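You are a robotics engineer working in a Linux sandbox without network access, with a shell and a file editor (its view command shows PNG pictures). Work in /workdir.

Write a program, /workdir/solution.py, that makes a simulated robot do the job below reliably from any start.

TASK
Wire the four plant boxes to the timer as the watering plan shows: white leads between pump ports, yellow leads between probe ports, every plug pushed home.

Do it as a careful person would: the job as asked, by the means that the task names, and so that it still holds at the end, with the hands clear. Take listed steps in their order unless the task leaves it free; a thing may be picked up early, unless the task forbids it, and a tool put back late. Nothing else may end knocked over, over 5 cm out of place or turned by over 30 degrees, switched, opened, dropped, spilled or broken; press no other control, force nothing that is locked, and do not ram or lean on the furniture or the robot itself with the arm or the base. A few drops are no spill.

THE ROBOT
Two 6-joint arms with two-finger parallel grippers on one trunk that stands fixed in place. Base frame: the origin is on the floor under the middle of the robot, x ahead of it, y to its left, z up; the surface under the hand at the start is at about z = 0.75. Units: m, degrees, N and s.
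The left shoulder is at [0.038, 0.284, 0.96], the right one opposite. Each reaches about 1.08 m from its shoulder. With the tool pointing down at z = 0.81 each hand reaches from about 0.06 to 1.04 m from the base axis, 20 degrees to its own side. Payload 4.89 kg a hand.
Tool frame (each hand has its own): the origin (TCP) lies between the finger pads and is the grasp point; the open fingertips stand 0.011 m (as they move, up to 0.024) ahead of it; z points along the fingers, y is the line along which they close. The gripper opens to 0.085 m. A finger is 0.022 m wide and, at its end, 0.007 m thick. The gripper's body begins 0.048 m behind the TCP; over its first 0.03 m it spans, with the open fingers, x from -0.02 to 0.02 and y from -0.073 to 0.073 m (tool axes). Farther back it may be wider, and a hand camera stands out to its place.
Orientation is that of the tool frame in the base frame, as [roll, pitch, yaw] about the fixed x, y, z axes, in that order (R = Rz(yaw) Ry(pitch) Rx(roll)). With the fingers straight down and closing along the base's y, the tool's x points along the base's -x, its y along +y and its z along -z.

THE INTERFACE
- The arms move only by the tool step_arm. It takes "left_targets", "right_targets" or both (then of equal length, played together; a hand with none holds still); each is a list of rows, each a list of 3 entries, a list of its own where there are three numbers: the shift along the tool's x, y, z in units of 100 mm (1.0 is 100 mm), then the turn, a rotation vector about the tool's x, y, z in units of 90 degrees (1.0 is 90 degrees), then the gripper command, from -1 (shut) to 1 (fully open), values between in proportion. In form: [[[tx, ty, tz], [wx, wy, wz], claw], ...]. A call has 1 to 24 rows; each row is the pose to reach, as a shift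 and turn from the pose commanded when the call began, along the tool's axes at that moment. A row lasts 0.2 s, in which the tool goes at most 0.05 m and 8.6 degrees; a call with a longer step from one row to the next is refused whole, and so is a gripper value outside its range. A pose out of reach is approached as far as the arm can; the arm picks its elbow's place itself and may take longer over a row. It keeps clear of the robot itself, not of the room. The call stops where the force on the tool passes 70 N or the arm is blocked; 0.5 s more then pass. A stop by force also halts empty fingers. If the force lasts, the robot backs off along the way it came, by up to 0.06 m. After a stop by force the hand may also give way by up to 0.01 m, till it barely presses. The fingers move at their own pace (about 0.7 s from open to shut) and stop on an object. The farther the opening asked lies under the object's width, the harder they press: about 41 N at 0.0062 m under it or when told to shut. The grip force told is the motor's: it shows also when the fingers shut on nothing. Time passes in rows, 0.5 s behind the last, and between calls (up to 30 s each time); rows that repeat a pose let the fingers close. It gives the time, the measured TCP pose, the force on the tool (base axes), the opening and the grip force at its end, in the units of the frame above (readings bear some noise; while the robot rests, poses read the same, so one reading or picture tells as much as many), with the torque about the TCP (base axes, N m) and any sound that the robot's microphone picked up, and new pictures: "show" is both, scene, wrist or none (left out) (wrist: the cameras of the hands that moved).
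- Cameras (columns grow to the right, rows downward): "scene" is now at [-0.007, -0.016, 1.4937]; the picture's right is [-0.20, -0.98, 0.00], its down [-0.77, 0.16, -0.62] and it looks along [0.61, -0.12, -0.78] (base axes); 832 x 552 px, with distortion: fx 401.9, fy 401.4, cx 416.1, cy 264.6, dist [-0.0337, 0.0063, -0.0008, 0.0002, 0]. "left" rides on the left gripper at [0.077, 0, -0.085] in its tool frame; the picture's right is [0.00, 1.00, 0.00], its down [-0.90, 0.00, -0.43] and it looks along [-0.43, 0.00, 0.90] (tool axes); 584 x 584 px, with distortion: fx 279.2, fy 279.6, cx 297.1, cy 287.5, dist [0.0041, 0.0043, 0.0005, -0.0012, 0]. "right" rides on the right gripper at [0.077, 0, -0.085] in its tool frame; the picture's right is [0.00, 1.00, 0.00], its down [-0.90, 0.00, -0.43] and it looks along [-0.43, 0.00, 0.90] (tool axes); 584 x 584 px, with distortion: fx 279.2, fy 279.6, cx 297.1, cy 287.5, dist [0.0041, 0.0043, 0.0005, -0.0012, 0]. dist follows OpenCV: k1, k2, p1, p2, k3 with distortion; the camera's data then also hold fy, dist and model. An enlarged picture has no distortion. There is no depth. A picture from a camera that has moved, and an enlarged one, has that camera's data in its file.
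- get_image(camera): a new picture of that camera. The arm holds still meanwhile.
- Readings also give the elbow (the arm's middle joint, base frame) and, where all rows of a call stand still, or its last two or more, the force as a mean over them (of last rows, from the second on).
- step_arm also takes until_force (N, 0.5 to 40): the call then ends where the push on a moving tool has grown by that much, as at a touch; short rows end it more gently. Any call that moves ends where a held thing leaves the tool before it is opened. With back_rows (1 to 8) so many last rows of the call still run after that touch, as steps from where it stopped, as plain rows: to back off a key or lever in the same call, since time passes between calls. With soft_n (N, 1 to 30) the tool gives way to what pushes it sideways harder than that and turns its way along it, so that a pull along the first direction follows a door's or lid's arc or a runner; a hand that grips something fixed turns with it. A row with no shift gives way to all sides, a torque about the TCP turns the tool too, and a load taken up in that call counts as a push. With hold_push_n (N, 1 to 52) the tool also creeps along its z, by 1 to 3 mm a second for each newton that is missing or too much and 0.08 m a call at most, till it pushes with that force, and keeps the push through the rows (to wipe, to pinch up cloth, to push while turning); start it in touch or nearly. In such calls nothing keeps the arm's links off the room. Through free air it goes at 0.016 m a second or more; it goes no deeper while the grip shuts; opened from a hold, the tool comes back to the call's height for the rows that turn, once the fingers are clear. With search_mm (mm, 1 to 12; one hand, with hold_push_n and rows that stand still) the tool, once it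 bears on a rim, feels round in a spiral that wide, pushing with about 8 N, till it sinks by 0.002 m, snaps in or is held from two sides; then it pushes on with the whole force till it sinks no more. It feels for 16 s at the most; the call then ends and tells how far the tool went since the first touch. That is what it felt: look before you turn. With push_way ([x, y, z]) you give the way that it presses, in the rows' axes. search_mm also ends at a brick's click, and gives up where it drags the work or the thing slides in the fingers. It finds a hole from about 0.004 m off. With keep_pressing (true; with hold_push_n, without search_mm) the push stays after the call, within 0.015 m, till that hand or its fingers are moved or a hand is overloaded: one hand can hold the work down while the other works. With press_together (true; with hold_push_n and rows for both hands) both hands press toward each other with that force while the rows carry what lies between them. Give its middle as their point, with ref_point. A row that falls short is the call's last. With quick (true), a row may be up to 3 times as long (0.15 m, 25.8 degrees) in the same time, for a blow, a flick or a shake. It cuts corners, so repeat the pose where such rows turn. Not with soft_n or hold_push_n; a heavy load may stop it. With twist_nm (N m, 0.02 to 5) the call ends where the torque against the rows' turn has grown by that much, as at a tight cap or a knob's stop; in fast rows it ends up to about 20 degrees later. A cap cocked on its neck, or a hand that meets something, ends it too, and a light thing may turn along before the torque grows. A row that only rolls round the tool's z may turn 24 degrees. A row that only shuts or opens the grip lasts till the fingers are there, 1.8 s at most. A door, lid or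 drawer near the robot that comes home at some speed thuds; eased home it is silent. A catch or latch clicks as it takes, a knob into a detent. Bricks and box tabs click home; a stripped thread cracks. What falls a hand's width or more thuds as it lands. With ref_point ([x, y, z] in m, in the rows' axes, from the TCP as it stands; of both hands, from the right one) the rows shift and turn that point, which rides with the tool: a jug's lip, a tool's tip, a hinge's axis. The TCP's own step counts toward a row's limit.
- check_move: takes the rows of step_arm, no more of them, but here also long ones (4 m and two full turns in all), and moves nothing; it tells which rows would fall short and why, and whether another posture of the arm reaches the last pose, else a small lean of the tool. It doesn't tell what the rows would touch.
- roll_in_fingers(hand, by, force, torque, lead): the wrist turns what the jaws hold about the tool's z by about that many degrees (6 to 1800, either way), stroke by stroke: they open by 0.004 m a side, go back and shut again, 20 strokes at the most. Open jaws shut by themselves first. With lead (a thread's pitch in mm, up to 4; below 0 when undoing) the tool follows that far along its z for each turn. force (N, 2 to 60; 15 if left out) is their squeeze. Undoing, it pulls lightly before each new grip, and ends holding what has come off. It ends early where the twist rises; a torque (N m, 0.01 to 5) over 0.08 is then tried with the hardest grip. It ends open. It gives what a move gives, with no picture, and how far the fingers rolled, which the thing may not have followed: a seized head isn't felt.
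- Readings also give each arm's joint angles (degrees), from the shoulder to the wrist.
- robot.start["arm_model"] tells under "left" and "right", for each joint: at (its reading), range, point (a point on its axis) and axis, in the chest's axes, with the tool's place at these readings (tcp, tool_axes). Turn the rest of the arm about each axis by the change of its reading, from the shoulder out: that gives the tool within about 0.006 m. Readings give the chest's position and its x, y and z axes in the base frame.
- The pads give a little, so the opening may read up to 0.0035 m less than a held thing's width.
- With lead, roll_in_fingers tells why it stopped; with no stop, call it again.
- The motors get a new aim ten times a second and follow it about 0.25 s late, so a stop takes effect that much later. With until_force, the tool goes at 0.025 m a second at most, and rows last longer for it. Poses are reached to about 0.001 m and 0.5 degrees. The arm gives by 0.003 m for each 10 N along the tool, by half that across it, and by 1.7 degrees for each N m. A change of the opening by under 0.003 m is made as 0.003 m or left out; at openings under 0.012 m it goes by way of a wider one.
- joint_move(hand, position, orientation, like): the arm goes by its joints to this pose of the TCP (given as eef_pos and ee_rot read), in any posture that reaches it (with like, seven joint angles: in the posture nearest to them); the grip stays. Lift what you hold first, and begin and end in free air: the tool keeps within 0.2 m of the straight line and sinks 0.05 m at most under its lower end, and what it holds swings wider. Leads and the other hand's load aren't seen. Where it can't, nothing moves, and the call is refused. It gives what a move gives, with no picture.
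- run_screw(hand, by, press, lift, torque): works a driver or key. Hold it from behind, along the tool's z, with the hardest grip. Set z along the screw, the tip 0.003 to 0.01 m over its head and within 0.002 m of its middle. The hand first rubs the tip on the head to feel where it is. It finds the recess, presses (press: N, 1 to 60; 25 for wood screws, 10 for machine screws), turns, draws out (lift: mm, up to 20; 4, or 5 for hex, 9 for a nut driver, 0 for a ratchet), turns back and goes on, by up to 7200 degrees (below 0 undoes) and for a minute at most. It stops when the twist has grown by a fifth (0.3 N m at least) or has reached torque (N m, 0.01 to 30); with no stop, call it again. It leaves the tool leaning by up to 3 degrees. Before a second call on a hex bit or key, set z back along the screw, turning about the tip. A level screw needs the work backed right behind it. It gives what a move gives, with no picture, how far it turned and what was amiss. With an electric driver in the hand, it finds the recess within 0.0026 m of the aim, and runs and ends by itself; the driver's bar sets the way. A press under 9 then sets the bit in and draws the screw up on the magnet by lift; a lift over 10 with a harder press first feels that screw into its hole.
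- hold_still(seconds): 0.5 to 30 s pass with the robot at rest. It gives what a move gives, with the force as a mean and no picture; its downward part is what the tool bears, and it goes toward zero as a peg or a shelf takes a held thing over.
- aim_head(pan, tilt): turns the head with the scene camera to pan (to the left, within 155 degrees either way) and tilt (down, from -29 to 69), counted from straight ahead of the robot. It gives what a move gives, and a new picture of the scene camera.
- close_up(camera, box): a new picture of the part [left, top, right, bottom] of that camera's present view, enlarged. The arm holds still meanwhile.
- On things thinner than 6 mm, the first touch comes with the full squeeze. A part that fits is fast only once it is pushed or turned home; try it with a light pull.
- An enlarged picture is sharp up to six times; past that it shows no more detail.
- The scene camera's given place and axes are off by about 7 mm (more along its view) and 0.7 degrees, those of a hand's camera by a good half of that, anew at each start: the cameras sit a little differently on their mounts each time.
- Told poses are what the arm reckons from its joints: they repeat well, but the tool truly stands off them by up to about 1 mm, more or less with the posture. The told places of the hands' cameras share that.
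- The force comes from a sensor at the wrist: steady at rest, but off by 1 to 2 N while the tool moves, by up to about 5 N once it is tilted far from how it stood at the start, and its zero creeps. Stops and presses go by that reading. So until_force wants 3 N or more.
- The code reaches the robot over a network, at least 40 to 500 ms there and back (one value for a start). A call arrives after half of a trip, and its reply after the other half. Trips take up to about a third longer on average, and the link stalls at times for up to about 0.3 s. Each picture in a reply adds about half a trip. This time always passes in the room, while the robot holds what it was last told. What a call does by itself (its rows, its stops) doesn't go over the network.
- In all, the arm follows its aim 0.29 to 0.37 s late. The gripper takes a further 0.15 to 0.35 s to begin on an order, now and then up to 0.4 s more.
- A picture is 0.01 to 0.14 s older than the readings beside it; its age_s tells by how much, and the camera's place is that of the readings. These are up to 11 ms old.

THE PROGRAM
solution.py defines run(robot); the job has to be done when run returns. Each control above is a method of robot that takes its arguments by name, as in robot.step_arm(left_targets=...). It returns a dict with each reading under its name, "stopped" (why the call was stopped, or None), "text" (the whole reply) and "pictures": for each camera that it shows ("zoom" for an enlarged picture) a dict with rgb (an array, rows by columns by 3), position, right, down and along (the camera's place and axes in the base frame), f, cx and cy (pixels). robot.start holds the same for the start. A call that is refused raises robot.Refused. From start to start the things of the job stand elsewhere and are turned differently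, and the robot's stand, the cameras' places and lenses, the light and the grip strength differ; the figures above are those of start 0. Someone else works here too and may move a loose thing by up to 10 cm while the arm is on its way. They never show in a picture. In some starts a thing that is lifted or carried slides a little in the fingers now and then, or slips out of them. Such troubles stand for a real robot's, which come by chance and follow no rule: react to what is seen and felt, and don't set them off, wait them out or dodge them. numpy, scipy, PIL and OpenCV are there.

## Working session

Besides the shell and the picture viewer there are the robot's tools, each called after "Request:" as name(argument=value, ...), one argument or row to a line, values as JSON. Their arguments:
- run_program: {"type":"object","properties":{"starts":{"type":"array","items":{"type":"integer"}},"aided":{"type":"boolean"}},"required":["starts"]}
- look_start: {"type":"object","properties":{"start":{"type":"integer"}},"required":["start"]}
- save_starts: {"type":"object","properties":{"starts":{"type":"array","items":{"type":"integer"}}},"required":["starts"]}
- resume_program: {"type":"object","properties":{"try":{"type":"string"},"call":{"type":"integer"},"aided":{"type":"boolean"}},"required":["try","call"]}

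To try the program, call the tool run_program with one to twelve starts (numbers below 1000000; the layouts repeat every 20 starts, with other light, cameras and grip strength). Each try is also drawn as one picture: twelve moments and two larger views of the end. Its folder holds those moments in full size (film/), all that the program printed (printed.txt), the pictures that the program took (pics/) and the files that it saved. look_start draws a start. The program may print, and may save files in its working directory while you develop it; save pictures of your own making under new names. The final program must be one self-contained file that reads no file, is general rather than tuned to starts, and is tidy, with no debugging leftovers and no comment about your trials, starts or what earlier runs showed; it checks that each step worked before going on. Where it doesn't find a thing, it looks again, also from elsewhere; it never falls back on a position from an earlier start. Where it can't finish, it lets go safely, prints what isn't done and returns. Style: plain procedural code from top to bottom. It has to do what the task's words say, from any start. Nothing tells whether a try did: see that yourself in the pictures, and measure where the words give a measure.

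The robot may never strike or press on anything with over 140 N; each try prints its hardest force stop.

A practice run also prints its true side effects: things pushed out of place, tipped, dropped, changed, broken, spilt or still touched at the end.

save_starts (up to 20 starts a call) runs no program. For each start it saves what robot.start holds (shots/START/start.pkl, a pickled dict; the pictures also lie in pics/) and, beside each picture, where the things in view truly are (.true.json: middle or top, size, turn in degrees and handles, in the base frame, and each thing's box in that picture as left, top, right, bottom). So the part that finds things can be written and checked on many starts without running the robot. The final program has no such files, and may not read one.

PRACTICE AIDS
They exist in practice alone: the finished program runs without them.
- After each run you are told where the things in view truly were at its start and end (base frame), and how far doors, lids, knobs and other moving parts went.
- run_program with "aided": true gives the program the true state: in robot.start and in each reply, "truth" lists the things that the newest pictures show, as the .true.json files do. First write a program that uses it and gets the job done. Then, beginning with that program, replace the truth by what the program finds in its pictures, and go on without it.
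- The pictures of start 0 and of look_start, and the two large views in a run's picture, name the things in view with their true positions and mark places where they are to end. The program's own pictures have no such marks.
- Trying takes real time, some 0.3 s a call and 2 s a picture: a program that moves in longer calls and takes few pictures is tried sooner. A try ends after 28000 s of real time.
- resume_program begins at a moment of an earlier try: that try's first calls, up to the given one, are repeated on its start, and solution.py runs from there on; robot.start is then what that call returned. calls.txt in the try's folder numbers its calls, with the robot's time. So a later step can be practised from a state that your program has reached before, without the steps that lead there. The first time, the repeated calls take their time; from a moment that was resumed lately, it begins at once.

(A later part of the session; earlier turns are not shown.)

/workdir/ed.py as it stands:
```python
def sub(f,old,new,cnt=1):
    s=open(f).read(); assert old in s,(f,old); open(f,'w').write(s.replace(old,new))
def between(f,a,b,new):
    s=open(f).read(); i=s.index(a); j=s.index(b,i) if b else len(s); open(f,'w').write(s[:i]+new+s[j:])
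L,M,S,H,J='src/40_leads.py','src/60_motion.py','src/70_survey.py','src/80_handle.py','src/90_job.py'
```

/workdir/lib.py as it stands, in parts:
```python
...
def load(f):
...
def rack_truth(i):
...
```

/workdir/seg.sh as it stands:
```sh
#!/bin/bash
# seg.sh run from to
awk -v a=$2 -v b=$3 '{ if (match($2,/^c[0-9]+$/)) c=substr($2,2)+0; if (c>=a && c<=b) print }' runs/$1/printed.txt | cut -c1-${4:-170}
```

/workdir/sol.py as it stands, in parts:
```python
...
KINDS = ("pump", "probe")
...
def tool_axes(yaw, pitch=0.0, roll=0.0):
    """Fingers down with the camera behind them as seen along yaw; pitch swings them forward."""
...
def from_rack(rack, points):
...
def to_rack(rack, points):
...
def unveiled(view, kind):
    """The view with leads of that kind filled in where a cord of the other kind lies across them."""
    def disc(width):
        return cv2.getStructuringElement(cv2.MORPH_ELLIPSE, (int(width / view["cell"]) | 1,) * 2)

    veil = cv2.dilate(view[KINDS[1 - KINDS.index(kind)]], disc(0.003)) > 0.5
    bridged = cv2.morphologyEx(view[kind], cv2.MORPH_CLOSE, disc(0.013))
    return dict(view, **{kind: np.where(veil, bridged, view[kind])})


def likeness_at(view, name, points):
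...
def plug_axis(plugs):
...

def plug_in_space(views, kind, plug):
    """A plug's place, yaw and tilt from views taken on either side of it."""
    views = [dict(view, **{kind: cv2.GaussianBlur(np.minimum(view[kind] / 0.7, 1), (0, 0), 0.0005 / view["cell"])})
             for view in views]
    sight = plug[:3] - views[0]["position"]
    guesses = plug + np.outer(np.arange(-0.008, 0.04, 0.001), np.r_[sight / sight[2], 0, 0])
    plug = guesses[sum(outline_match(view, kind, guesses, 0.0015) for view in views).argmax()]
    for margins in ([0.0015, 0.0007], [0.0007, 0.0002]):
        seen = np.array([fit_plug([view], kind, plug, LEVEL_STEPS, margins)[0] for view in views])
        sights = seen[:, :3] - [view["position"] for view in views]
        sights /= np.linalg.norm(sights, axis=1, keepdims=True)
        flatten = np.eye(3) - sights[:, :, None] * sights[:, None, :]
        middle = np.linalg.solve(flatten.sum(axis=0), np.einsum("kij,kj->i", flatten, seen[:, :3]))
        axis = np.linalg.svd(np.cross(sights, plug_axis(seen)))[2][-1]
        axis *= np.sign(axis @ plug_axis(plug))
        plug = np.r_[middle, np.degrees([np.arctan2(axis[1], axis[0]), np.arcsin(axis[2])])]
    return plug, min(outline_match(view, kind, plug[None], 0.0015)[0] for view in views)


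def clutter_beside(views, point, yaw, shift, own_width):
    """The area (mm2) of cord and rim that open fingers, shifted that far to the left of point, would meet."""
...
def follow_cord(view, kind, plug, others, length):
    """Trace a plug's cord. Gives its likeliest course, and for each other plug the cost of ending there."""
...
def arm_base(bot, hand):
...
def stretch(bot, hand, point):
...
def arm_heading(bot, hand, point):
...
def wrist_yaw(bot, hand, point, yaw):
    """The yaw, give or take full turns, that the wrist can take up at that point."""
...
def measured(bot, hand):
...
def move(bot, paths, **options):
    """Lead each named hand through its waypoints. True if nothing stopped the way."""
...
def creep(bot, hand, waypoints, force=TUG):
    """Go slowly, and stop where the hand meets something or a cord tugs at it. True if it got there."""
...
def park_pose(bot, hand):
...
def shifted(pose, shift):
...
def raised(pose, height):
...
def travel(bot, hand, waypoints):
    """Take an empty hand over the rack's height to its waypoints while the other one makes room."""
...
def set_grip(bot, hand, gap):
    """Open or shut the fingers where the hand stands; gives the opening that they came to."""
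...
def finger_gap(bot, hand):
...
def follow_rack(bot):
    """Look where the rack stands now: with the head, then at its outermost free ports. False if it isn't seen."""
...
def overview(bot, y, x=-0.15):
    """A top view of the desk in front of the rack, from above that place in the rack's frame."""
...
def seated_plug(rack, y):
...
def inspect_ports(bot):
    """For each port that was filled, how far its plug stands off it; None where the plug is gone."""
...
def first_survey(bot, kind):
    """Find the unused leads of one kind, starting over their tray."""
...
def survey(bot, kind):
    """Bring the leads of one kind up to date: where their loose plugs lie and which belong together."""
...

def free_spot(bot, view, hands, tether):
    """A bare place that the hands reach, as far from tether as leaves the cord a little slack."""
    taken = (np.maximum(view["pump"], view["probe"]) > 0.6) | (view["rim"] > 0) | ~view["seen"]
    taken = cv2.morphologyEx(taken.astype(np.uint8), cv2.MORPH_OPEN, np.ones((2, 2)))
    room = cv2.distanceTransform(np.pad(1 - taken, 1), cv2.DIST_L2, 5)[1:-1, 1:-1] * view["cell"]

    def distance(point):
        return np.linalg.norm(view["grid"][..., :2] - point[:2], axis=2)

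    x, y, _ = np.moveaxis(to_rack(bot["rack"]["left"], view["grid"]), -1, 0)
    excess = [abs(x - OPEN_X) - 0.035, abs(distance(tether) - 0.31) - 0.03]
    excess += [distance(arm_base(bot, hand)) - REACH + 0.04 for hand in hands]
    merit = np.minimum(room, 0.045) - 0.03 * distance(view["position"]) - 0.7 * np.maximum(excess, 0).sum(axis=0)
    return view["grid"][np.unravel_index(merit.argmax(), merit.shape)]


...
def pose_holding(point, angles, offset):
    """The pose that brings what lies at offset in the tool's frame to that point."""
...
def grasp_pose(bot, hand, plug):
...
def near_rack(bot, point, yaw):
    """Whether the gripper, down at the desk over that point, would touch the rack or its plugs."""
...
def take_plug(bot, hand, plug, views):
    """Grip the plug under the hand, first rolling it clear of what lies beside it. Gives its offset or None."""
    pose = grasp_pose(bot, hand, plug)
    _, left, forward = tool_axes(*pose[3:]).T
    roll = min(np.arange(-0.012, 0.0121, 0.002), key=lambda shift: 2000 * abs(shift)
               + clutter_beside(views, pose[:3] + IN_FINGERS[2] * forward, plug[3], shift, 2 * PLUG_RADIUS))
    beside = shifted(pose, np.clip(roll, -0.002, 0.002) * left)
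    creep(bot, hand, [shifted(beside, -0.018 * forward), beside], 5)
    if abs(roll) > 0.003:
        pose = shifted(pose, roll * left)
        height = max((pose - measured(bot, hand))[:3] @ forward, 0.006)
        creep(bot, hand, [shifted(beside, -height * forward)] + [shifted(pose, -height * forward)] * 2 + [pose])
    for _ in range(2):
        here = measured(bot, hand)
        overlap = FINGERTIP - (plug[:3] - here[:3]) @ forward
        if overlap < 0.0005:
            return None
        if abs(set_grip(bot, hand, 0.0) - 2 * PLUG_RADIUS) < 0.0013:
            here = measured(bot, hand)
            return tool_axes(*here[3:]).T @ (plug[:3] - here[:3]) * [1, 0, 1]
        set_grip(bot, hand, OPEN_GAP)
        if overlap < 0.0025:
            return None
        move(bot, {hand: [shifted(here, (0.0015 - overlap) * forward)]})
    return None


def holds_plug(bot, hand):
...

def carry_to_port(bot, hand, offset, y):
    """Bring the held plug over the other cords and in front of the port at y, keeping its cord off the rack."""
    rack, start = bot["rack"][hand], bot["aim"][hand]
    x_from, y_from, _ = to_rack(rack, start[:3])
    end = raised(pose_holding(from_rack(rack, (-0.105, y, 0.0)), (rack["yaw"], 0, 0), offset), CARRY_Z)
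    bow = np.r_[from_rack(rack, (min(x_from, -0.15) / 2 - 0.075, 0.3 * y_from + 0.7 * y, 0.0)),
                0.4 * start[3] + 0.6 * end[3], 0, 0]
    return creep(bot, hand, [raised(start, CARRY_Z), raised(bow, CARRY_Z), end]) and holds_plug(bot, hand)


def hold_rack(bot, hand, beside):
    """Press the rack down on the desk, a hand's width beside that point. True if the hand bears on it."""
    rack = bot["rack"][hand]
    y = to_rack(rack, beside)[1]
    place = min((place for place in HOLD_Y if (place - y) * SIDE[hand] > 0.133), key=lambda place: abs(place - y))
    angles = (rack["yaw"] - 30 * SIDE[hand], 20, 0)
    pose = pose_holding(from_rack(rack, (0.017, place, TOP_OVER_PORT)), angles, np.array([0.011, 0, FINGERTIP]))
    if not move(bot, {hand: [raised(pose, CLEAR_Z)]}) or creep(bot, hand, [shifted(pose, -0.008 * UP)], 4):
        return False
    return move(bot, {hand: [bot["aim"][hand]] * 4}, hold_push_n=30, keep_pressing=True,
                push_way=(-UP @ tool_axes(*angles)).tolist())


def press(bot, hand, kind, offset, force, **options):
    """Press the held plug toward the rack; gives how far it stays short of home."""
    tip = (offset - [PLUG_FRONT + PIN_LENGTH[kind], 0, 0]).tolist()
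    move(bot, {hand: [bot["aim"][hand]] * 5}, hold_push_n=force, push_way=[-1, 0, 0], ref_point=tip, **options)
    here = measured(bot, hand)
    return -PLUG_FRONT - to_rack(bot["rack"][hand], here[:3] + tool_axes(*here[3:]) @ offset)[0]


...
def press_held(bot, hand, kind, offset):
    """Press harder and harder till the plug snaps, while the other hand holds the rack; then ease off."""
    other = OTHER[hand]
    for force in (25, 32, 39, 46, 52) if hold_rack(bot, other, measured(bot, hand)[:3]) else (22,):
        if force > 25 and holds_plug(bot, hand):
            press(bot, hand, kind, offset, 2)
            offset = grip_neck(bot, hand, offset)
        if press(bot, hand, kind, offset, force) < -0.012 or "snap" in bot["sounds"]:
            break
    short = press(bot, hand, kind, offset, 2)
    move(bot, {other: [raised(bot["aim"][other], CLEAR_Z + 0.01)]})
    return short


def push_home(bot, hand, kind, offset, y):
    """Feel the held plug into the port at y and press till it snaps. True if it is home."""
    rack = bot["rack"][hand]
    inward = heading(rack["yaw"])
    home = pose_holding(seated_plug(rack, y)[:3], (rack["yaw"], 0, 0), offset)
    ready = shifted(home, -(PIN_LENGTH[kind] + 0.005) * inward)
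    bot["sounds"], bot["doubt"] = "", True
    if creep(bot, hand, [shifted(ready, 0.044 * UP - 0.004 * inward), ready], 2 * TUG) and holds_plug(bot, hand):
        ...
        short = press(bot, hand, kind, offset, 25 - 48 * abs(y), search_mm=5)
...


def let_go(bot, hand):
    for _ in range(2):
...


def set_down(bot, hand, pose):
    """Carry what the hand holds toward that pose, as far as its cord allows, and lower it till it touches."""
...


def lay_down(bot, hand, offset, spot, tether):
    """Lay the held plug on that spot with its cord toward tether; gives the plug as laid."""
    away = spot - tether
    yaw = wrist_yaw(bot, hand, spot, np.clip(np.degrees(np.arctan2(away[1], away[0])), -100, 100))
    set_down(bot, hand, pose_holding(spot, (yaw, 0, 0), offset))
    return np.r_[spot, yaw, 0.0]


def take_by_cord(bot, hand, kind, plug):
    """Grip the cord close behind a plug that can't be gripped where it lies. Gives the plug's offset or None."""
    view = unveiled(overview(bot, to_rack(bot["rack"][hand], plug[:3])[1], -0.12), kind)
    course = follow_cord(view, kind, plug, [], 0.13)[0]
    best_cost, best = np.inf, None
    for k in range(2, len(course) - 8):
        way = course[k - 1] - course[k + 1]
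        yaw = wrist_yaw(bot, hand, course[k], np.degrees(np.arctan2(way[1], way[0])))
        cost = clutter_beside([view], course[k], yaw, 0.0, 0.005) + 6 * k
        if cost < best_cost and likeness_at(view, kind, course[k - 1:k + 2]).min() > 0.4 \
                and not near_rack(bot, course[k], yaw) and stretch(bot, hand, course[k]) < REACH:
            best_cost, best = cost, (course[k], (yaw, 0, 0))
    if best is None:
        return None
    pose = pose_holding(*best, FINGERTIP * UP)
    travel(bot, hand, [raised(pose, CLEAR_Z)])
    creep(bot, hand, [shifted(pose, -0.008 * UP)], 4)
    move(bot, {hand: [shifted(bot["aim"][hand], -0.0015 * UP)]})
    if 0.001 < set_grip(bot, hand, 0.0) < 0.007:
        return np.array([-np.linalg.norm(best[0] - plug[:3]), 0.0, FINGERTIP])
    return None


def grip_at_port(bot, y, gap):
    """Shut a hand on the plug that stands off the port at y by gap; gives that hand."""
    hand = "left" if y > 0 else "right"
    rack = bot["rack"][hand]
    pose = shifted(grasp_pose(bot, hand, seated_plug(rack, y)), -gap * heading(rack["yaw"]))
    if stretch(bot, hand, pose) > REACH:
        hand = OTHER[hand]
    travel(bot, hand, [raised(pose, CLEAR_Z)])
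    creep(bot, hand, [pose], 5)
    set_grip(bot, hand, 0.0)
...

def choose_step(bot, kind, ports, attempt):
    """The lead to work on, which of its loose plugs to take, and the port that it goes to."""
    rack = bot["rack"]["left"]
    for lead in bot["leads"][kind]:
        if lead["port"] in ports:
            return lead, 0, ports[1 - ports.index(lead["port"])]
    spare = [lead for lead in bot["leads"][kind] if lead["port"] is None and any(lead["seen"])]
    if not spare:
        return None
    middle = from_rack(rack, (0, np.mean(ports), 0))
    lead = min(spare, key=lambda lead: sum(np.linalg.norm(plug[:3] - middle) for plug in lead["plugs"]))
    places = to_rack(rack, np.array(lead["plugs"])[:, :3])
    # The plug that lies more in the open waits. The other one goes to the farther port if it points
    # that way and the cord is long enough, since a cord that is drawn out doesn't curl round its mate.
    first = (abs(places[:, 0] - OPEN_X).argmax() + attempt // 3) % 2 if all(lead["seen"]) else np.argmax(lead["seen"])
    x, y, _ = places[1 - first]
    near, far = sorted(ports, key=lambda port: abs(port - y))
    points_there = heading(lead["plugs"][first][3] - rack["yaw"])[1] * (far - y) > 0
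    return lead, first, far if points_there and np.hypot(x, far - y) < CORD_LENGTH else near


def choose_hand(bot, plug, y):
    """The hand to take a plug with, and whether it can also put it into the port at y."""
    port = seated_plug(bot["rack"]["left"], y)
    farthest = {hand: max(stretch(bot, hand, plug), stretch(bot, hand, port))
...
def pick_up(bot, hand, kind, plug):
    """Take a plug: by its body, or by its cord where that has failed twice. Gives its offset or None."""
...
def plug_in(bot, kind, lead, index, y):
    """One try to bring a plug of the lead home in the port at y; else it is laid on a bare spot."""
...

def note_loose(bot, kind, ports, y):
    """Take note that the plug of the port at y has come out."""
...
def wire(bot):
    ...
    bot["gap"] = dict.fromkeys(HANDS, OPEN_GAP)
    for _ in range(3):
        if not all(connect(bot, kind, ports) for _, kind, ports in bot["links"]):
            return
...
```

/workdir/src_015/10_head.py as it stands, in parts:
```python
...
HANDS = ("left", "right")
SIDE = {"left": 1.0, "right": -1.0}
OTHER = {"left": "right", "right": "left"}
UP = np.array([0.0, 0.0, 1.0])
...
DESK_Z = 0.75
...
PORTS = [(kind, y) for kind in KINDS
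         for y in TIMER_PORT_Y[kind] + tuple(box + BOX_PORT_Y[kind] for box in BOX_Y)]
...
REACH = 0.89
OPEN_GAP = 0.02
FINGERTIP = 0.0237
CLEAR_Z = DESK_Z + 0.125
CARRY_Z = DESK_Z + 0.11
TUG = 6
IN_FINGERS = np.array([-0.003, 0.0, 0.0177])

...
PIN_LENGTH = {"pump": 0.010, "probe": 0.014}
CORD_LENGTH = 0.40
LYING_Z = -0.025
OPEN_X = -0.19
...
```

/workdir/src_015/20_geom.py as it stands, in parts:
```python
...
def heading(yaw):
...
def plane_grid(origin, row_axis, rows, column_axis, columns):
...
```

Request:
resume_program(
  try="015_start37",
  call=72,
  aided=true,
)

```text
start 37: the program ran to its end; ended at 216 s after 33 calls; force stops 0; side effects: wt pump lead b is still touched; picture: runs/017_start37/film.png
truly, at the start (base frame, m): white pump lead middle [0.491, 0.317, 0.758]; white pump plug middle [0.465, 0.202, 0.761], turned 177.0 degrees; white pump plug middle [0.503, 0.2, 0.761], turned 177.0 degrees; white pump lead middle [0.541, 0.279, 0.758]; white pump plug middle [0.528, 0.397, 0.761], turned -3.0 degrees; white pump plug middle [0.566, 0.394, 0.761], turned -3.0 degrees; white pump lead middle [0.595, 0.311, 0.758]; white pump plug middle [0.569, 0.197, 0.761], turned 177.0 degrees; white pump plug middle [0.607, 0.195, 0.761], turned 177.0 degrees; white pump lead middle [0.644, 0.274, 0.758]; white pump plug middle [0.632, 0.391, 0.761], turned -3.0 degrees; white pump plug middle [0.67, 0.389, 0.761], turned -3.0 degrees; yellow probe lead middle [0.494, -0.288, 0.758]; yellow probe plug middle [0.475, -0.169, 0.761], turned 0.0 degrees; yellow probe plug middle [0.513, -0.169, 0.761], turned 0.0 degrees; yellow probe lead middle [0.546, -0.253, 0.758]
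truly, at the end (base frame, m): white pump lead middle [0.491, 0.317, 0.758]; white pump plug middle [0.465, 0.202, 0.761], turned 177.0 degrees; white pump plug middle [0.503, 0.2, 0.761], turned 177.0 degrees; white pump lead middle [0.541, 0.279, 0.758]; white pump plug middle [0.528, 0.397, 0.761], turned -3.0 degrees; white pump plug middle [0.566, 0.394, 0.761], turned -3.0 degrees; white pump lead middle [0.546, -0.072, 0.77]; white pump plug middle [0.538, 0.088, 0.756], turned 174.0 degrees; white pump plug middle [0.69, -0.143, 0.787], turned -90.0 degrees; white pump lead middle [0.638, 0.274, 0.758]; white pump plug middle [0.632, 0.39, 0.761], turned -5.0 degrees; white pump plug middle [0.67, 0.388, 0.761], turned -4.0 degrees; yellow probe lead middle [0.496, -0.286, 0.758]; yellow probe plug middle [0.476, -0.168, 0.761], turned 1.0 degrees; yellow probe plug middle [0.514, -0.167, 0.761], turned 1.0 degrees; yellow probe lead middle [0.548, -0.252, 0.758]
0 [-0.121  0.187  0.075] -93 [([-122.0, 297.0, -3.0], None, None), ([-153.0, 186.0, -24.0], 178.0, 90), ([-120.0, 185.0, 53.0], 177.0, 90)]
1 [-0.129  0.188  0.162] -92 [([-126.0, 292.0, 52.0], None, None), ([-156.0, 185.0, -23.0], 167.0, 83), ([-129.0, 185.0, 140.0], 178.0, 91)]
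2 [-0.137  0.189  0.249] -91 [([-136.0, 280.0, 108.0], None, None), ([-159.0, 181.0, -18.0], 126.0, 63), ([-137.0, 187.0, 227.0], 179.0, 91)]
3 [-0.146  0.19   0.336] -90 [([-138.0, 252.0, 164.0], None, None), ([-160.0, 178.0, -11.0], 63.0, 37), ([-144.0, 188.0, 315.0], 180.0, 91)]
4 [-0.151  0.179  0.38 ] -82 [([-148.0, 234.0, 193.0], None, None), ([-160.0, 201.0, -8.0], 34.0, 15), ([-150.0, 177.0, 358.0], -172.0, 90)]
5 [-0.153  0.157  0.38 ] -65 [([-161.0, 222.0, 196.0], None, None), ([-161.0, 205.0, -8.0], 38.0, 11), ([-150.0, 156.0, 358.0], -155.0, 91)]
6 [-0.155  0.135  0.38 ] -49 [([-175.0, 202.0, 196.0], None, None), ([-163.0, 202.0, -8.0], 48.0, 12), ([-152.0, 135.0, 358.0], -139.0, 90)]
7 [-0.156  0.114  0.38 ] -33 [([-188.0, 176.0, 196.0], None, None), ([-166.0, 190.0, -8.0], 71.0, 16), ([-153.0, 113.0, 358.0], -123.0, 90)]
8 [-0.158  0.092  0.38 ] -16 [([-204.0, 142.0, 196.0], None, None), ([-186.0, 161.0, -8.0], 91.0, 16), ([-154.0, 92.0, 359.0], -107.0, 90)]
9 [-0.16  0.07  0.38] 0 [([-213.0, 111.0, 195.0], None, None), ([-197.0, 145.0, -8.0], 108.0, 20), ([-156.0, 71.0, 359.0], -90.0, 90)]
10 [-0.149  0.021  0.312] 0 [([-240.0, 68.0, 157.0], None, None), ([-203.0, 138.0, -10.0], 153.0, 48), ([-145.0, 22.0, 291.0], -90.0, 90)]
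11 [-0.137 -0.029  0.244] 0 [([-233.0, 11.0, 99.0], None, None), ([-202.0, 130.0, -17.0], -180.0, 80), ([-133.0, -28.0, 224.0], -90.0, 90)]
12 [-0.126 -0.078  0.177] 0 [([-219.0, -49.0, 44.0], None, None), ([-187.0, 81.0, -29.0], 171.0, 90), ([-123.0, -77.0, 155.0], -90.0, 90)]
13 [-0.114 -0.127  0.109] 0 [([-213.0, -67.0, 6.0], None, None), ([-189.0, 81.0, -29.0], -5.0, 90), ([-111.0, -127.0, 88.0], -90.0, 90)]
14 [-0.07  -0.152  0.071] 0 [([-194.0, -79.0, -2.0], None, None), ([-184.0, 79.0, -29.0], 175.0, 90), ([-67.0, -152.0, 50.0], -90.0, 90)]
15 [-0.031 -0.152  0.023] 0 [([-173.0, -82.0, -15.0], None, None), ([-181.0, 78.0, -29.0], 174.0, 90), ([-29.0, -153.0, 2.0], -90.0, 90)]
```

```bash
cd /workdir && python3 mont.py 5 380 $(ls runs/017_start37/pics/*zoom.png | head -15)
```

```text
(no output)
```

View /workdir/v/a.png

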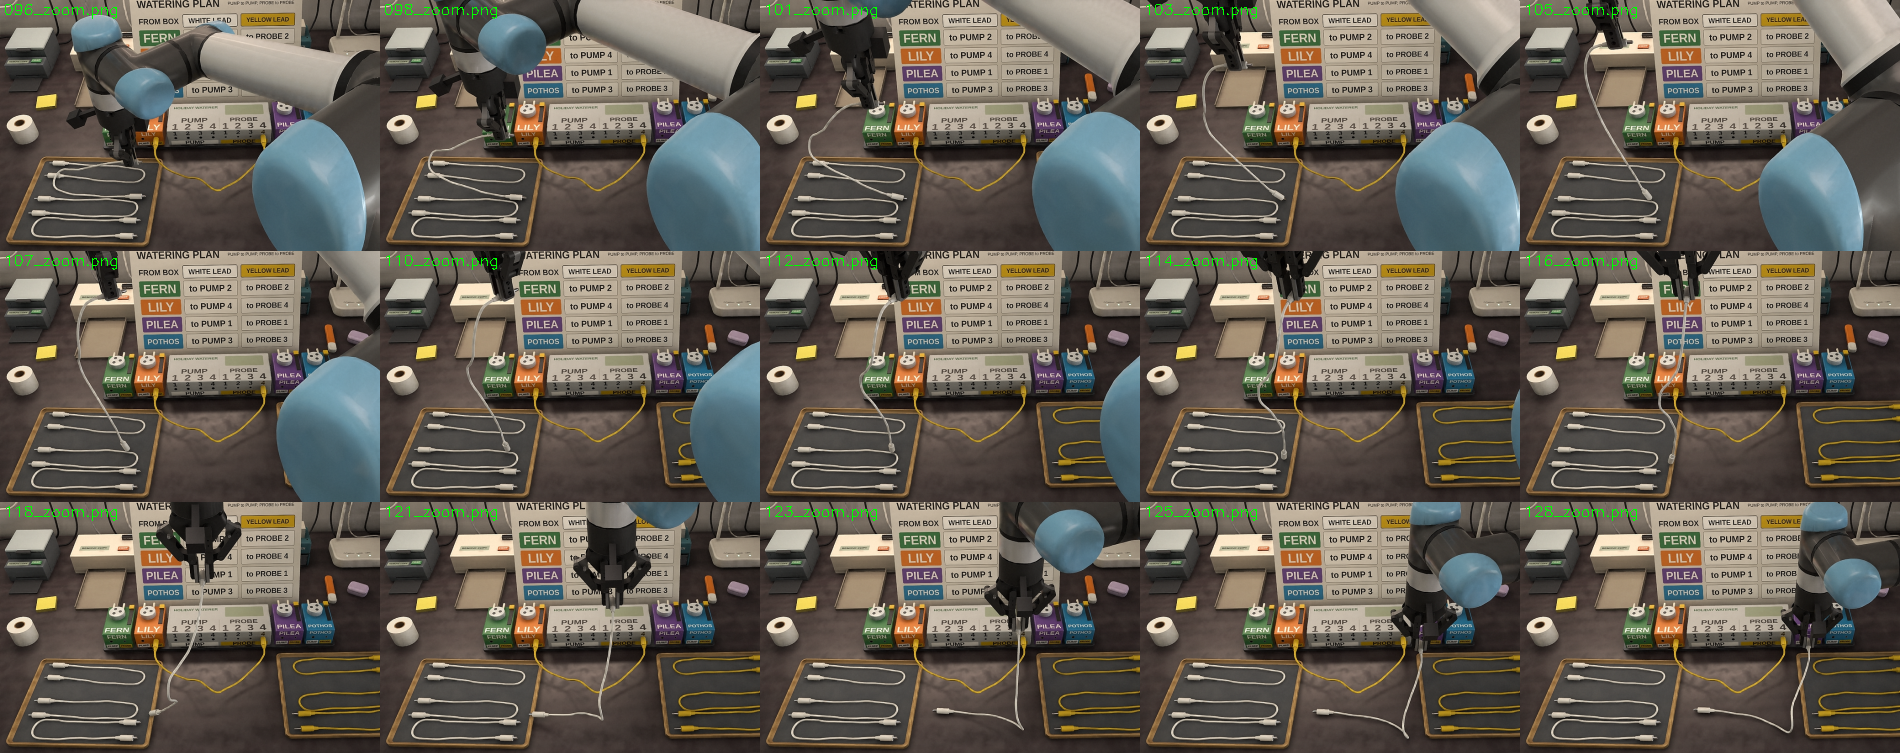

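```bash
cd /workdir && python3 - <<'E'
import pickle,numpy as np,lib
np.set_printoptions(precision=3,suppress=True)
s=pickle.load(open('shots/12/start.pkl','rb'))
m=s['arm_model']['left']
print(s['chest position']); 
for k in m: print(k,np.array(m[k]))
for i in range(20):
    s=pickle.load(open(f'shots/{i}/start.pkl','rb')); r=lib.rack_truth(i); r=np.array(r['origin'] if isinstance(r,dict) else r)[:2]
    out=[]
    for h,sd in(('left',1),('right',-1)):
        b=(np.array(s['chest position'])+s['arm_model'][h]['point'][0])
        out+= [np.linalg.norm(r+[x,y*sd]-b[:2]) for x,y in((-0.112,0.185),(-0.15,-0.035),(-0.15,-0.08),(-0.013,0.045),(-0.013,0.015))]
    print(i,r,round(b[2],3),np.array(out))
E
```

```text
[0.0, 0.0001, 0.96]
at [-6.18  6.19  0.   91.46 97.7  90.05 -6.28]
range [[-170.  170.]
 [ -95.  112.]
 [   0.    0.]
 [   2.  164.]
 [ -66.  273.]
 [-170.  170.]
 [-175.  175.]]
point [[0.06  0.42  0.   ]
 [0.075 0.283 0.   ]
 [0.075 0.283 0.   ]
 [0.106 0.418 0.422]
 [0.493 0.46  0.37 ]
 [0.506 0.334 0.37 ]
 [0.606 0.344 0.27 ]]
axis [[ 0.     0.    -1.   ]
 [-0.108  0.994  0.   ]
 [ 0.     0.     0.   ]
 [-0.108  0.994  0.   ]
 [ 0.108 -0.994  0.   ]
 [ 0.994  0.108  0.001]
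 [-0.001 -0.001  1.   ]]
slides [False False False False False False False]
tcp [0.606 0.344 0.128]
tool_axes [[-1.     0.002 -0.001]
 [ 0.002  1.     0.001]
 [ 0.001  0.001 -1.   ]]
0 [ 0.67 -0.14] 0.96 [0.623 0.752 0.788 0.788 0.808 0.507 0.558 0.584 0.642 0.653]
1 [0.77 0.01] 0.96 [0.639 0.715 0.744 0.787 0.801 0.646 0.728 0.757 0.796 0.811]
2 [ 0.67 -0.09] 0.96 [0.595 0.713 0.748 0.757 0.776 0.519 0.587 0.616 0.661 0.675]
3 [ 0.72 -0.09] 0.96 [0.637 0.746 0.78  0.797 0.815 0.567 0.627 0.654 0.707 0.72 ]
4 [ 0.72 -0.04] 0.96 [0.613 0.711 0.743 0.769 0.785 0.582 0.658 0.687 0.729 0.743]
5 [0.67 0.06] 0.96 [0.528 0.606 0.636 0.675 0.689 0.579 0.691 0.725 0.739 0.757]
6 [0.67 0.01] 0.96 [0.546 0.64  0.672 0.7   0.716 0.555 0.654 0.687 0.71  0.727]
7 [0.77 0.01] 0.96 [0.639 0.715 0.744 0.787 0.801 0.646 0.728 0.757 0.796 0.811]
8 [ 0.67 -0.09] 0.96 [0.594 0.713 0.748 0.757 0.775 0.519 0.587 0.616 0.661 0.675]
9 [ 0.77 -0.09] 0.96 [0.681 0.781 0.813 0.838 0.855 0.615 0.669 0.694 0.753 0.765]
10 [0.67 0.01] 0.96 [0.546 0.64  0.672 0.7   0.716 0.555 0.654 0.687 0.71  0.727]
11 [0.77 0.06] 0.96 [0.623 0.685 0.712 0.765 0.778 0.667 0.761 0.792 0.822 0.838]
12 [ 0.82 -0.09] 0.96 [0.725 0.818 0.849 0.88  0.896 0.664 0.711 0.735 0.799 0.811]
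13 [ 0.77 -0.04] 0.96 [0.658 0.748 0.778 0.811 0.827 0.629 0.697 0.725 0.773 0.787]
14 [ 0.72 -0.09] 0.96 [0.637 0.746 0.78  0.797 0.814 0.567 0.627 0.654 0.707 0.72 ]
15 [0.67 0.06] 0.96 [0.528 0.606 0.637 0.675 0.69  0.579 0.69  0.725 0.739 0.757]
16 [ 0.67 -0.09] 0.96 [0.595 0.713 0.748 0.757 0.775 0.519 0.587 0.616 0.662 0.675]
17 [0.72 0.01] 0.96 [0.592 0.677 0.707 0.743 0.758 0.6   0.69  0.721 0.753 0.769]
18 [0.72 0.01] 0.96 [0.593 0.677 0.707 0.743 0.758 0.6   0.69  0.721 0.753 0.769]
19 [0.72 0.06] 0.96 [0.575 0.645 0.674 0.72  0.733 0.623 0.725 0.758 0.78  0.797]
```

```bash
cd /workdir && ./seg.sh 015_start54 385 415 400 | grep -v "^     q\|sight_port\|withdraw\|leads" | cut -c1-170 | head -20; ./seg.sh 015_start54 144 152 | grep -v "^     q\|sight_port\|withdraw\|leads"; cat runs/01[05]_*/printed.txt | grep search_mm | sed 's/.*\] //' | sort | uniq -c; cat runs/015_*/printed.txt | grep -B1 "carry_to_port" | grep mv | awk '{print $(NF-1)}' | sort | uniq -c | tr '\n' ' '; cat runs/01[05]_*/printed.txt | grep search_mm | grep -v snap | sed 's/.*\[//; s/,.*//' | sort -n | uniq -c | tr '\n' ' '
```

```text
1131 c385  survey probe -> None
1131 c385 >plug_in (probe, {plugs:([0.6243 -0.4708 0.7614 -84.0 0.0000], [0.6623 -0.4690 0.7614 -84.0 0.0000]),seen:(True, True),port:None}, 1, -0.1840)
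      mv 1144.4 right {'until_force': 6} [0.6626 -0.4634 0.8148 -84.9 0.5000 -0.1000] [-1.1, -0.2, 1.3] 0.0205 0.0   
1144 c392  locate_plug right -> ([0.6625 -0.4667 0.7621 -84.6 0.7150], ({..}, {..}))
      mv 1147.2 right {'until_force': 5} [0.6608 -0.4630 0.7862 -84.3 0.9000 -0.2000] [-1.6, -0.3, 2.4] 0.0205 0.1   touch
      mv 1149.4 right {'until_force': 6} [0.6505 -0.4642 0.7860 -84.9 0.5000 0.4000] [-0.6, -0.1, 0.5] 0.0205 0.0   touch
1149 c394  take_plug right -> None
      mv 1166.5 right {'until_force': 6} [0.4498 -0.5901 1.0007 0.1007 -0.2000 -0.2000] [-0.4, -0.3, 0.3] 0.0205 0.1   
1166 c396  plug_in probe -> False
1176 c402  follow_rack  -> True
1180 c405  survey probe -> None
1180 c405 >plug_in (probe, {plugs:([0.6220 -0.4713 0.7614 -85.0 0.0000], [0.6535 -0.4695 0.7614 -87.0 0.0000]),seen:(True, True),port:None}, 1, -0.1840)
      mv 1191.5 right {'until_force': 6} [0.6538 -0.4645 0.8146 -88.1 0.1000 0.1000] [-1.1, -0.1, 1.2] 0.0205 0.1   
1192 c412  locate_plug right -> ([0.6536 -0.4674 0.7617 -87.9 0.2293], ({..}, {..}))
      mv 1194.3 right {'until_force': 5} [0.6517 -0.4644 0.7800 -88.1 0.1000 0.1000] [-1.0, 0.2, 1.3] 0.0205 0.0   
      mv 1196.3 right {'until_force': 6} [0.6482 -0.4649 0.7838 -88.1 0.1000 0.1000] [0.0, -0.5, 2.7] 0.0205 0.0   touch
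1198 c415  take_plug right -> [-0.0026 0.0000 0.0220]
      mv 1210.8 right {'until_force': 6} [0.6102 -0.2734 0.8589 0.0014 -0.4000 -0.2000] [-1.7, -0.5, 0.8] 0.0122 27.5   
385 c144  survey probe -> None
385 c144 >plug_in (probe, {plugs:([0.4656 -0.2971 0.7614 88.0 0.0000], [0.4817 -0.2949 0.7614 100.0 0.0000]),seen:(True, True),port:None}, 0, -0.0450)
      mv 397.5 right {'until_force': 4} [0.4622 -0.3997 0.7862 87.8 0.1000 -0.2000] [0.2, 0.1, 1.2] 0.0205 0.2   touch
400 c151  take_by_cord right -> None
      mv 415.5 right {'until_force': 6} [0.4496 -0.5898 1.0003 0.2997 0.1000 -0.2000] [-0.4, 0.2, 0.0] 0.0201 0.1   
      7  
     98  it sank and bears again, or is held from two sides
      1  the held thing left the tool
      1 0.0115 26.8   
    261 HEARD snap it sank and bears again, or is held from two sides
      1 0.0108      19 0.0115      44 0.0116       5 0.0117       4 0.0118      12 0.0119      78 0.012      21 0.0121      13 0.0122       1 0.0001       1 0.0002       1 0.002       2 0.0025       2 0.0026       2 0.0028       1 0.0029       2 0.003       6 0.0031       2 0.0032       2 0.0033       2 0.0034       2 0.0035       2 0.0036       2 0.0037       3 0.0038       2 0.0039       1 0.004       3 0.0041       1 0.0043       2 0.0044       1 0.0045       2 0.0046       2 0.0049       2 0.005       3 0.0052       2 0.0053       4 0.0054       2 0.0055       2 0.0056       2 0.0057       3 0.0058       5 0.0059       1 0.006       1 0.0064       1 0.0065       1 0.0067       1 0.0068       1 0.0069       2 0.007       1 0.0071       1 0.0073       1 0.0074       2 0.0075       1 0.0076       1 0.0077       1 0.008       1 0.0082       1 0.0083       3 0.0084       1 0.0089       1 0.009       1 0.0092       1 0.0093       1 0.0096       1 0.0101       2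 0.0103       1 0.0109       1 0.011       1 0.0118       1 0.0119       1 0.0824       1 0.1 
```

```bash
cd /workdir && python3 - <<'E'
from ed import *
# --- leads
between(L,'def clutter_beside','def plug_gap','''def clutter_beside(views, kind, point, yaw, shift, width):
    """The area (mm2) of other things under open fingers that stand that far left of a thing of that width."""
    across = np.arange(-width / 2 - 0.012, width / 2 + 0.0121, 0.001) + shift
    grid = plane_grid(point, heading(yaw), np.arange(-0.012, 0.0121, 0.001), heading(yaw + 90), across)
    counts = {name: (name != kind) | (abs(across) > width / 2 + 0.002) for name in KINDS + ("rim",)}
    return np.mean([(np.max([likeness_at(view, name, grid) * counts[name] for name in counts], axis=0) > 0.55).sum()
                    for view in views])


''')
E
sed -n 1,52p src/20_geom.py
```

```text
# ---------------------------------------------------------------- geometry

def turn(axis, degrees):
    return Rotation.from_euler(axis, degrees, degrees=True).as_matrix()


def heading(yaw):
    return np.array([np.cos(np.radians(yaw)), np.sin(np.radians(yaw)), 0.0])


def wrap(degrees):
    return (degrees + 180.0) % 360.0 - 180.0


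def tool_axes(yaw, pitch=0.0, roll=0.0):
    """Fingers down with the camera behind them as seen along yaw; pitch swings them forward."""
    return turn("z", yaw) @ turn("x", roll) @ turn("y", -pitch) @ np.diag([-1.0, 1.0, -1.0])


def from_rack(rack, points):
    return np.asarray(points, float) @ turn("z", rack["yaw"]).T + rack["origin"]


def to_rack(rack, points):
    return (np.asarray(points, float) - rack["origin"]) @ turn("z", rack["yaw"])


def project(picture, points):
    """The pixels at which a picture shows base-frame points."""
    offset = np.asarray(points, float) - picture["position"]
    depth = np.maximum(offset @ picture["along"], 1e-3)
    x, y = offset @ picture["right"] / depth, offset @ picture["down"] / depth
    if picture.get("dist") is not None:
        k1, k2, p1, p2, k3 = picture["dist"]
        r2 = x * x + y * y
        gain = 1 + r2 * (k1 + r2 * (k2 + r2 * k3))
        x, y = (x * gain + 2 * p1 * x * y + p2 * (r2 + 2 * x * x),
                y * gain + p1 * (r2 + 2 * y * y) + 2 * p2 * x * y)
    return np.stack([picture["f"] * x + picture["cx"],
                     picture.get("fy", picture["f"]) * y + picture["cy"]], axis=-1)


def plane_grid(origin, row_axis, rows, column_axis, columns):
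    return origin + rows[:, None, None] * row_axis + columns[None, :, None] * column_axis


def resample(picture, grid):
    """The picture's colours at a grid of base-frame points; black outside its view."""
    pixels = np.clip(project(picture, grid), -10, 5000).astype(np.float32)
    return cv2.remap(np.ascontiguousarray(picture["rgb"]), pixels, None, cv2.INTER_LINEAR)
```

```bash
cd /workdir && python3 - <<'E'
from ed import *
between(L,'def clutter_beside','def plug_gap','''def clutter_beside(views, point, yaw, shift, width):
    """The area (mm2) of cord and rim under open fingers, shifted that far left of a thing of that width."""
    across = np.arange(-width / 2 - 0.012, width / 2 + 0.0121, 0.001) + shift
    grid = plane_grid(point, heading(yaw), np.arange(-0.012, 0.0121, 0.001),
                      heading(yaw + 90), across[abs(across) > width / 2 + 0.002])
    return np.mean([(np.max([likeness_at(view, name, grid) for name in KINDS + ("rim",)], axis=0) > 0.55).sum()
                    for view in views])


''')
sub(L,'view[KINDS[1 - KINDS.index(kind)]]','view[OTHER[kind]]')
sub('src/10_head.py','OTHER = {"left": "right", "right": "left"}','OTHER = {"left": "right", "right": "left", "pump": "probe", "probe": "pump"}')
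sub('src/10_head.py','CARRY_Z = DESK_Z + 0.11\n','CARRY_Z = DESK_Z + 0.11\nLIFT_Z = DESK_Z + 0.47\n')

# --- survey
between(S,'def free_spot',None,'''def free_spot(bot, hands, tether, y):
    """A bare place that the hands reach, a slack cord's length from tether on the side of the port at y."""
    rack = bot["rack"]["left"]
    x_from, y_from, _ = to_rack(rack, tether[:3])
    aside = np.sqrt(max(0.27 ** 2 - (OPEN_X - x_from) ** 2, 0.0))
    wish = from_rack(rack, (OPEN_X, y_from + np.copysign(aside, y - y_from), LYING_Z))
    best_merit, best = -np.inf, None
    for view in bot["views"]:
        taken = (np.maximum(view["pump"], view["probe"]) > 0.6) | (view["rim"] > 0) | ~view["seen"]
        taken = cv2.morphologyEx(taken.astype(np.uint8), cv2.MORPH_OPEN, np.ones((2, 2)))
        room = cv2.distanceTransform(np.pad(1 - taken, 1), cv2.DIST_L2, 5)[1:-1, 1:-1] * view["cell"]
        excess = [abs(to_rack(rack, view["grid"])[..., 0] - OPEN_X) - 0.035]
        excess += [np.linalg.norm((view["grid"] - arm_base(bot, hand))[..., :2], axis=2) - REACH + 0.04 for hand in hands]
        merit = (np.minimum(room, 0.045) - 0.1 * np.linalg.norm(view["grid"] - wish, axis=2)
                 - 0.7 * np.maximum(excess, 0).sum(axis=0))
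        if merit.max() > best_merit:
            best_merit, best = merit.max(), view["grid"][np.unravel_index(merit.argmax(), merit.shape)]
    return best
''')

# --- handling
sub(H,'''        pose = shifted(pose, roll * left)
        height = max((pose - measured(bot, hand))[:3] @ forward, 0.006)
        creep(bot, hand, [shifted(beside, -height * forward)] + [shifted(pose, -height * forward)] * 2 + [pose])
''','''        pose = shifted(pose, roll * left)
        lift = -max((pose - measured(bot, hand))[:3] @ forward, 0.006) * forward
        beyond = shifted(pose, lift + np.copysign(0.002, roll) * left)
        creep(bot, hand, [shifted(beside, lift), beyond, beyond, shifted(pose, lift), shifted(pose, lift), pose])
''')
sub(H,'''def carry_to_port(''','''def lift_lead(bot, hand, mate, spot):
    """Raise the held plug till its mate, lying at that point, hangs free, and take it over that spot."""
    rack, path = bot["rack"][hand], [raised(bot["aim"][hand], CARRY_Z)]
    for point in (mate, spot):
        x, y, _ = to_rack(rack, point[:3])
        point = from_rack(rack, (np.clip(x, -0.22, -0.14), y, 0.0))
        yaw = arm_heading(bot, hand, point)
        path.append(raised(np.r_[point + 0.025 * heading(yaw), yaw, 30, 0], LIFT_Z))
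    return creep(bot, hand, path)


def carry_to_port(''')
sub(H,'''    if not move(bot, {hand: [raised(pose, CLEAR_Z)]}) or creep''','''    bot["gap"][hand] = 0.0
    if not move(bot, {hand: [raised(pose, CLEAR_Z)]}) or creep''')
sub(H,'''def press(bot, hand''','''def release_rack(bot, hand):
    move(bot, {hand: [raised(bot["aim"][hand], CLEAR_Z + 0.01)]})
    bot["gap"][hand] = OPEN_GAP


def press(bot, hand''')
sub(H,'''    move(bot, {other: [raised(bot["aim"][other], CLEAR_Z + 0.01)]})
    return short''','''    release_rack(bot, other)
    return short''')
between(H,'''    bot["sounds"], bot["doubt"] = "", True''','def let_go','''    bot["sounds"], bot["doubt"], entered = "", True, False
    if creep(bot, hand, [shifted(ready, 0.044 * UP - 0.004 * inward), ready], 2 * TUG) and holds_plug(bot, hand):
        # The rack stands loose and gives way most easily at its ends, so a harder push needs the other hand.
        short = press(bot, hand, kind, offset, 25 - 48 * abs(y), search_mm=5)
        entered = "sank" in str(bot["reply"]["stopped"]) and holds_plug(bot, hand)
        if entered and "snap" not in bot["sounds"]:
            short = press_held(bot, hand, kind, offset)
        if "snap" in bot["sounds"]:
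            bot["doubt"] = abs(short) > 0.005
            return True
    came_out = creep(bot, hand, [shifted(measured(bot, hand), -(PIN_LENGTH[kind] + 0.015) * inward)], 2 * TUG)
    return entered and not came_out


''')
between(H,'def set_down',None,'''def lay_down(bot, hand, offset, spot, tether):
    """Lay the held plug on that spot, or as near as its cord allows, with the cord toward tether. Gives the plug."""
    away = spot - tether[:3]
    yaw = wrist_yaw(bot, hand, spot, np.clip(np.degrees(np.arctan2(away[1], away[0])), -100, 100))
    pose = pose_holding(spot, (yaw, 0, 0), offset)
    creep(bot, hand, [raised(bot["aim"][hand], CARRY_Z), raised(pose, CARRY_Z)])
    creep(bot, hand, [shifted(bot["aim"][hand], (pose[2] - 0.007 - bot["aim"][hand][2]) * UP)], 4)
    here = measured(bot, hand)
    return np.r_[here[:3] + tool_axes(*here[3:]) @ offset, here[3], 0.0]


def take_by_cord(bot, hand, kind, plug):
    """Grip the cord close behind a plug that can't be gripped where it lies. Gives the plug's offset or None."""
    view = unveiled(overview(bot, to_rack(bot["rack"][hand], plug[:3])[1], -0.12), kind)
    view["foreign"] = cv2.dilate(view[OTHER[kind]], np.ones((19, 19)))
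    course = follow_cord(view, kind, plug, [], 0.13)[0]
    best_cost, best = np.inf, None
    for k in range(1, len(course) - 8):
        way = course[k - 1] - course[k + 1]
        yaw = wrist_yaw(bot, hand, course[k], np.degrees(np.arctan2(way[1], way[0])))
        cost = clutter_beside([view], course[k], yaw, 0.0, 0.006) + 150 * likeness_at(view, "foreign", course)[k] + 10 * k
        if cost < best_cost and likeness_at(view, kind, course[k - 1:k + 2]).min() > 0.4 \\
                and not near_rack(bot, course[k], yaw) and stretch(bot, hand, course[k]) < REACH:
            best_cost, best = cost, (course[k], (yaw, 0, 0))
    if best is None:
        return None
    pose = pose_holding(*best, FINGERTIP * UP)
    bot["gap"][hand] = 0.014
    travel(bot, hand, [raised(pose, CLEAR_Z)])
    creep(bot, hand, [shifted(pose, -0.008 * UP)], 4)
    move(bot, {hand: [shifted(bot["aim"][hand], -0.0015 * UP)]})
    if 0.001 < set_grip(bot, hand, 0.0) < 0.009:
        return np.array([-np.linalg.norm(best[0] - plug[:3]), 0.0, FINGERTIP])
    return None


def grip_at_port(bot, hand, y, gap):
    """Shut the hand on the plug that stands off the port at y by gap. True if it holds it."""
    rack = bot["rack"][hand]
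    pose = shifted(grasp_pose(bot, hand, seated_plug(rack, y)), -gap * heading(rack["yaw"]))
    bot["sounds"] = ""
    if travel(bot, hand, [raised(pose, CLEAR_Z)]) and creep(bot, hand, [pose], 5):
        set_grip(bot, hand, 0.0)
    return holds_plug(bot, hand)


def unplug(bot, hand, y):
    """Pull the plug out of the port at y, while the other hand holds the rack. Gives its offset or None."""
    other, outward = OTHER[hand], -heading(bot["rack"][hand]["yaw"])
    if grip_at_port(bot, hand, y, 0.0) and hold_rack(bot, other, bot["aim"][hand][:3]):
        move(bot, {hand: [shifted(bot["aim"][hand], 0.003 * k * outward) for k in range(1, 11)]})
    release_rack(bot, other)
    move(bot, {other: [park_pose(bot, other)]})
    if "pop" not in bot["sounds"]:
        return None
    bot["seated"].discard(y)
    return IN_FINGERS
''')

# --- job
between(J,'def choose_step','def choose_hand','''def choose_step(bot, kind, ports, attempt):
    """The lead to work on, with the plug to take put first, and the ports with that plug's port first."""
    rack = bot["rack"]["left"]
    for lead in bot["leads"][kind]:
        if lead["port"] in ports:
            ports = sorted(ports, key=lambda y: y == lead["port"])
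            if lead["seen"][0] and attempt < 4:
                return lead, ports
            # The loose end can't be had where it lies, so the lead is lifted out by its other end.
            lead.update(plugs=[seated_plug(rack, lead["port"])] + lead["plugs"], port=None)
            return lead, ports[::-1]
    spare = [lead for lead in bot["leads"][kind] if lead["port"] is None and any(lead["seen"])]
    if not spare:
        return None, ports
    middle = from_rack(rack, (0, np.mean(ports), 0))
    lead = min(spare, key=lambda lead: sum(np.linalg.norm(plug[:3] - middle) for plug in lead["plugs"]))
    places = to_rack(rack, np.array(lead["plugs"])[:, :3])
    # The plug that lies more in the open waits.
    first = (abs(places[:, 0] - OPEN_X).argmax() + attempt // 3) % 2 if all(lead["seen"]) else np.argmax(lead["seen"])
    lead["plugs"] = [lead["plugs"][first], lead["plugs"][1 - first]]
    return lead, sorted(ports, key=lambda y: abs(y - places[first, 1]))


''')
between(J,'def plug_in','def note_loose','''def plug_in(bot, kind, lead, ports):
    """One try to bring the lead's first plug home in the first port; failing that, it is laid on a bare spot."""
    plug, (y, far) = lead["plugs"][0], ports
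    hand, direct = choose_hand(bot, plug, y)
    port, far_port = (seated_plug(bot["rack"][hand], place) for place in ports)
    mate = lead["plugs"][1] if lead["port"] is None else far_port
    # A mate that is dragged along springs about and catches on rims, so it is lifted to a bare spot.
    lift = lead["port"] is None and (plug_axis(plug) @ (port - plug)[:3] > -0.01
                                     or np.linalg.norm((mate - port)[:3]) > CORD_LENGTH - 0.04)
    if lift or not direct:
        bot["views"].append(overview(bot, 0.0))
    offset = unplug(bot, hand, y) if y in bot["seated"] else pick_up(bot, hand, kind, plug)
    lead["handled"] = True
    if offset is not None:
        ready = holds_plug(bot, hand) and offset[2] < FINGERTIP - 0.001
        if ready and lift:
            spot = free_spot(bot, [choose_hand(bot, far_port, far)[0]], port, far)
            ready = lift_lead(bot, hand, mate, spot)
            mate = lead["plugs"][1] = np.r_[spot, 0, 0] if ready else mate
        if ready and direct and carry_to_port(bot, hand, offset, y) and push_home(bot, hand, kind, offset, y):
            bot["seated"].add(y)
        elif finger_gap(bot, hand) > 0.001:
            lead["plugs"][0] = lay_down(bot, hand, offset, free_spot(bot, [hand] if direct else HANDS, mate, y), mate)
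    let_go(bot, hand)
    if y in bot["seated"]:
        lead.update(plugs=lead["plugs"][1:], port=y)
        bot["leads"][kind] = [lead for lead in bot["leads"][kind] if lead["plugs"]]
    return y in bot["seated"]


def connect(bot, kind, ports):
    """Join two ports by one lead of that kind, trying each plug several times. False if the rack is lost."""
    attempt = 0
    for _ in range(14):
        if bot["seated"].issuperset(ports):
            break
        if (bot["doubt"] or attempt > 1) and not follow_rack(bot):
            return False
        if bot["leads"].get(kind):
            survey(bot, kind)
        else:
            first_survey(bot, kind)
        lead, order = choose_step(bot, kind, ports, attempt)
        if lead is None:
            break
        attempt = 0 if plug_in(bot, kind, lead, order) else attempt + 1
    return True


def press_again(bot, kind, y, gap):
    """Push home a plug that stands off its port by gap."""
    hand = choose_hand(bot, seated_plug(bot["rack"]["left"], y), y)[0]
    if grip_at_port(bot, hand, y, gap):
        press_held(bot, hand, kind, IN_FINGERS)
    let_go(bot, hand)


''')
between(J,'''    for _ in range(3):
        if not all(connect''','def run','''    for last in (False, False, True):
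        if not all(connect(bot, kind, ports) for _, kind, ports in bot["links"]):
            return
        gaps = inspect_ports(bot)
        faults = [(kind, ports, y) for _, kind, ports in bot["links"] for y in bot["seated"].intersection(ports)
                  if gaps[y] is None or gaps[y] > 0.003]
        if not faults and len(bot["seated"]) == len(PORTS):
            return
        for kind, ports, y in faults:
            if gaps[y] is None or last:
                note_loose(bot, kind, ports, y)
            else:
                press_again(bot, kind, y, gaps[y])


''')
E
grep -n "withdraw\|let_go" src/*.py
```

```text
src/60_motion.py:121:def withdraw(bot, hand, target):
src/80_handle.py:174:def let_go(bot, hand):
src/90_job.py:75:    let_go(bot, hand)
src/90_job.py:106:    let_go(bot, hand)
src/90_job.py:157:            let_go(bot, hand)
```

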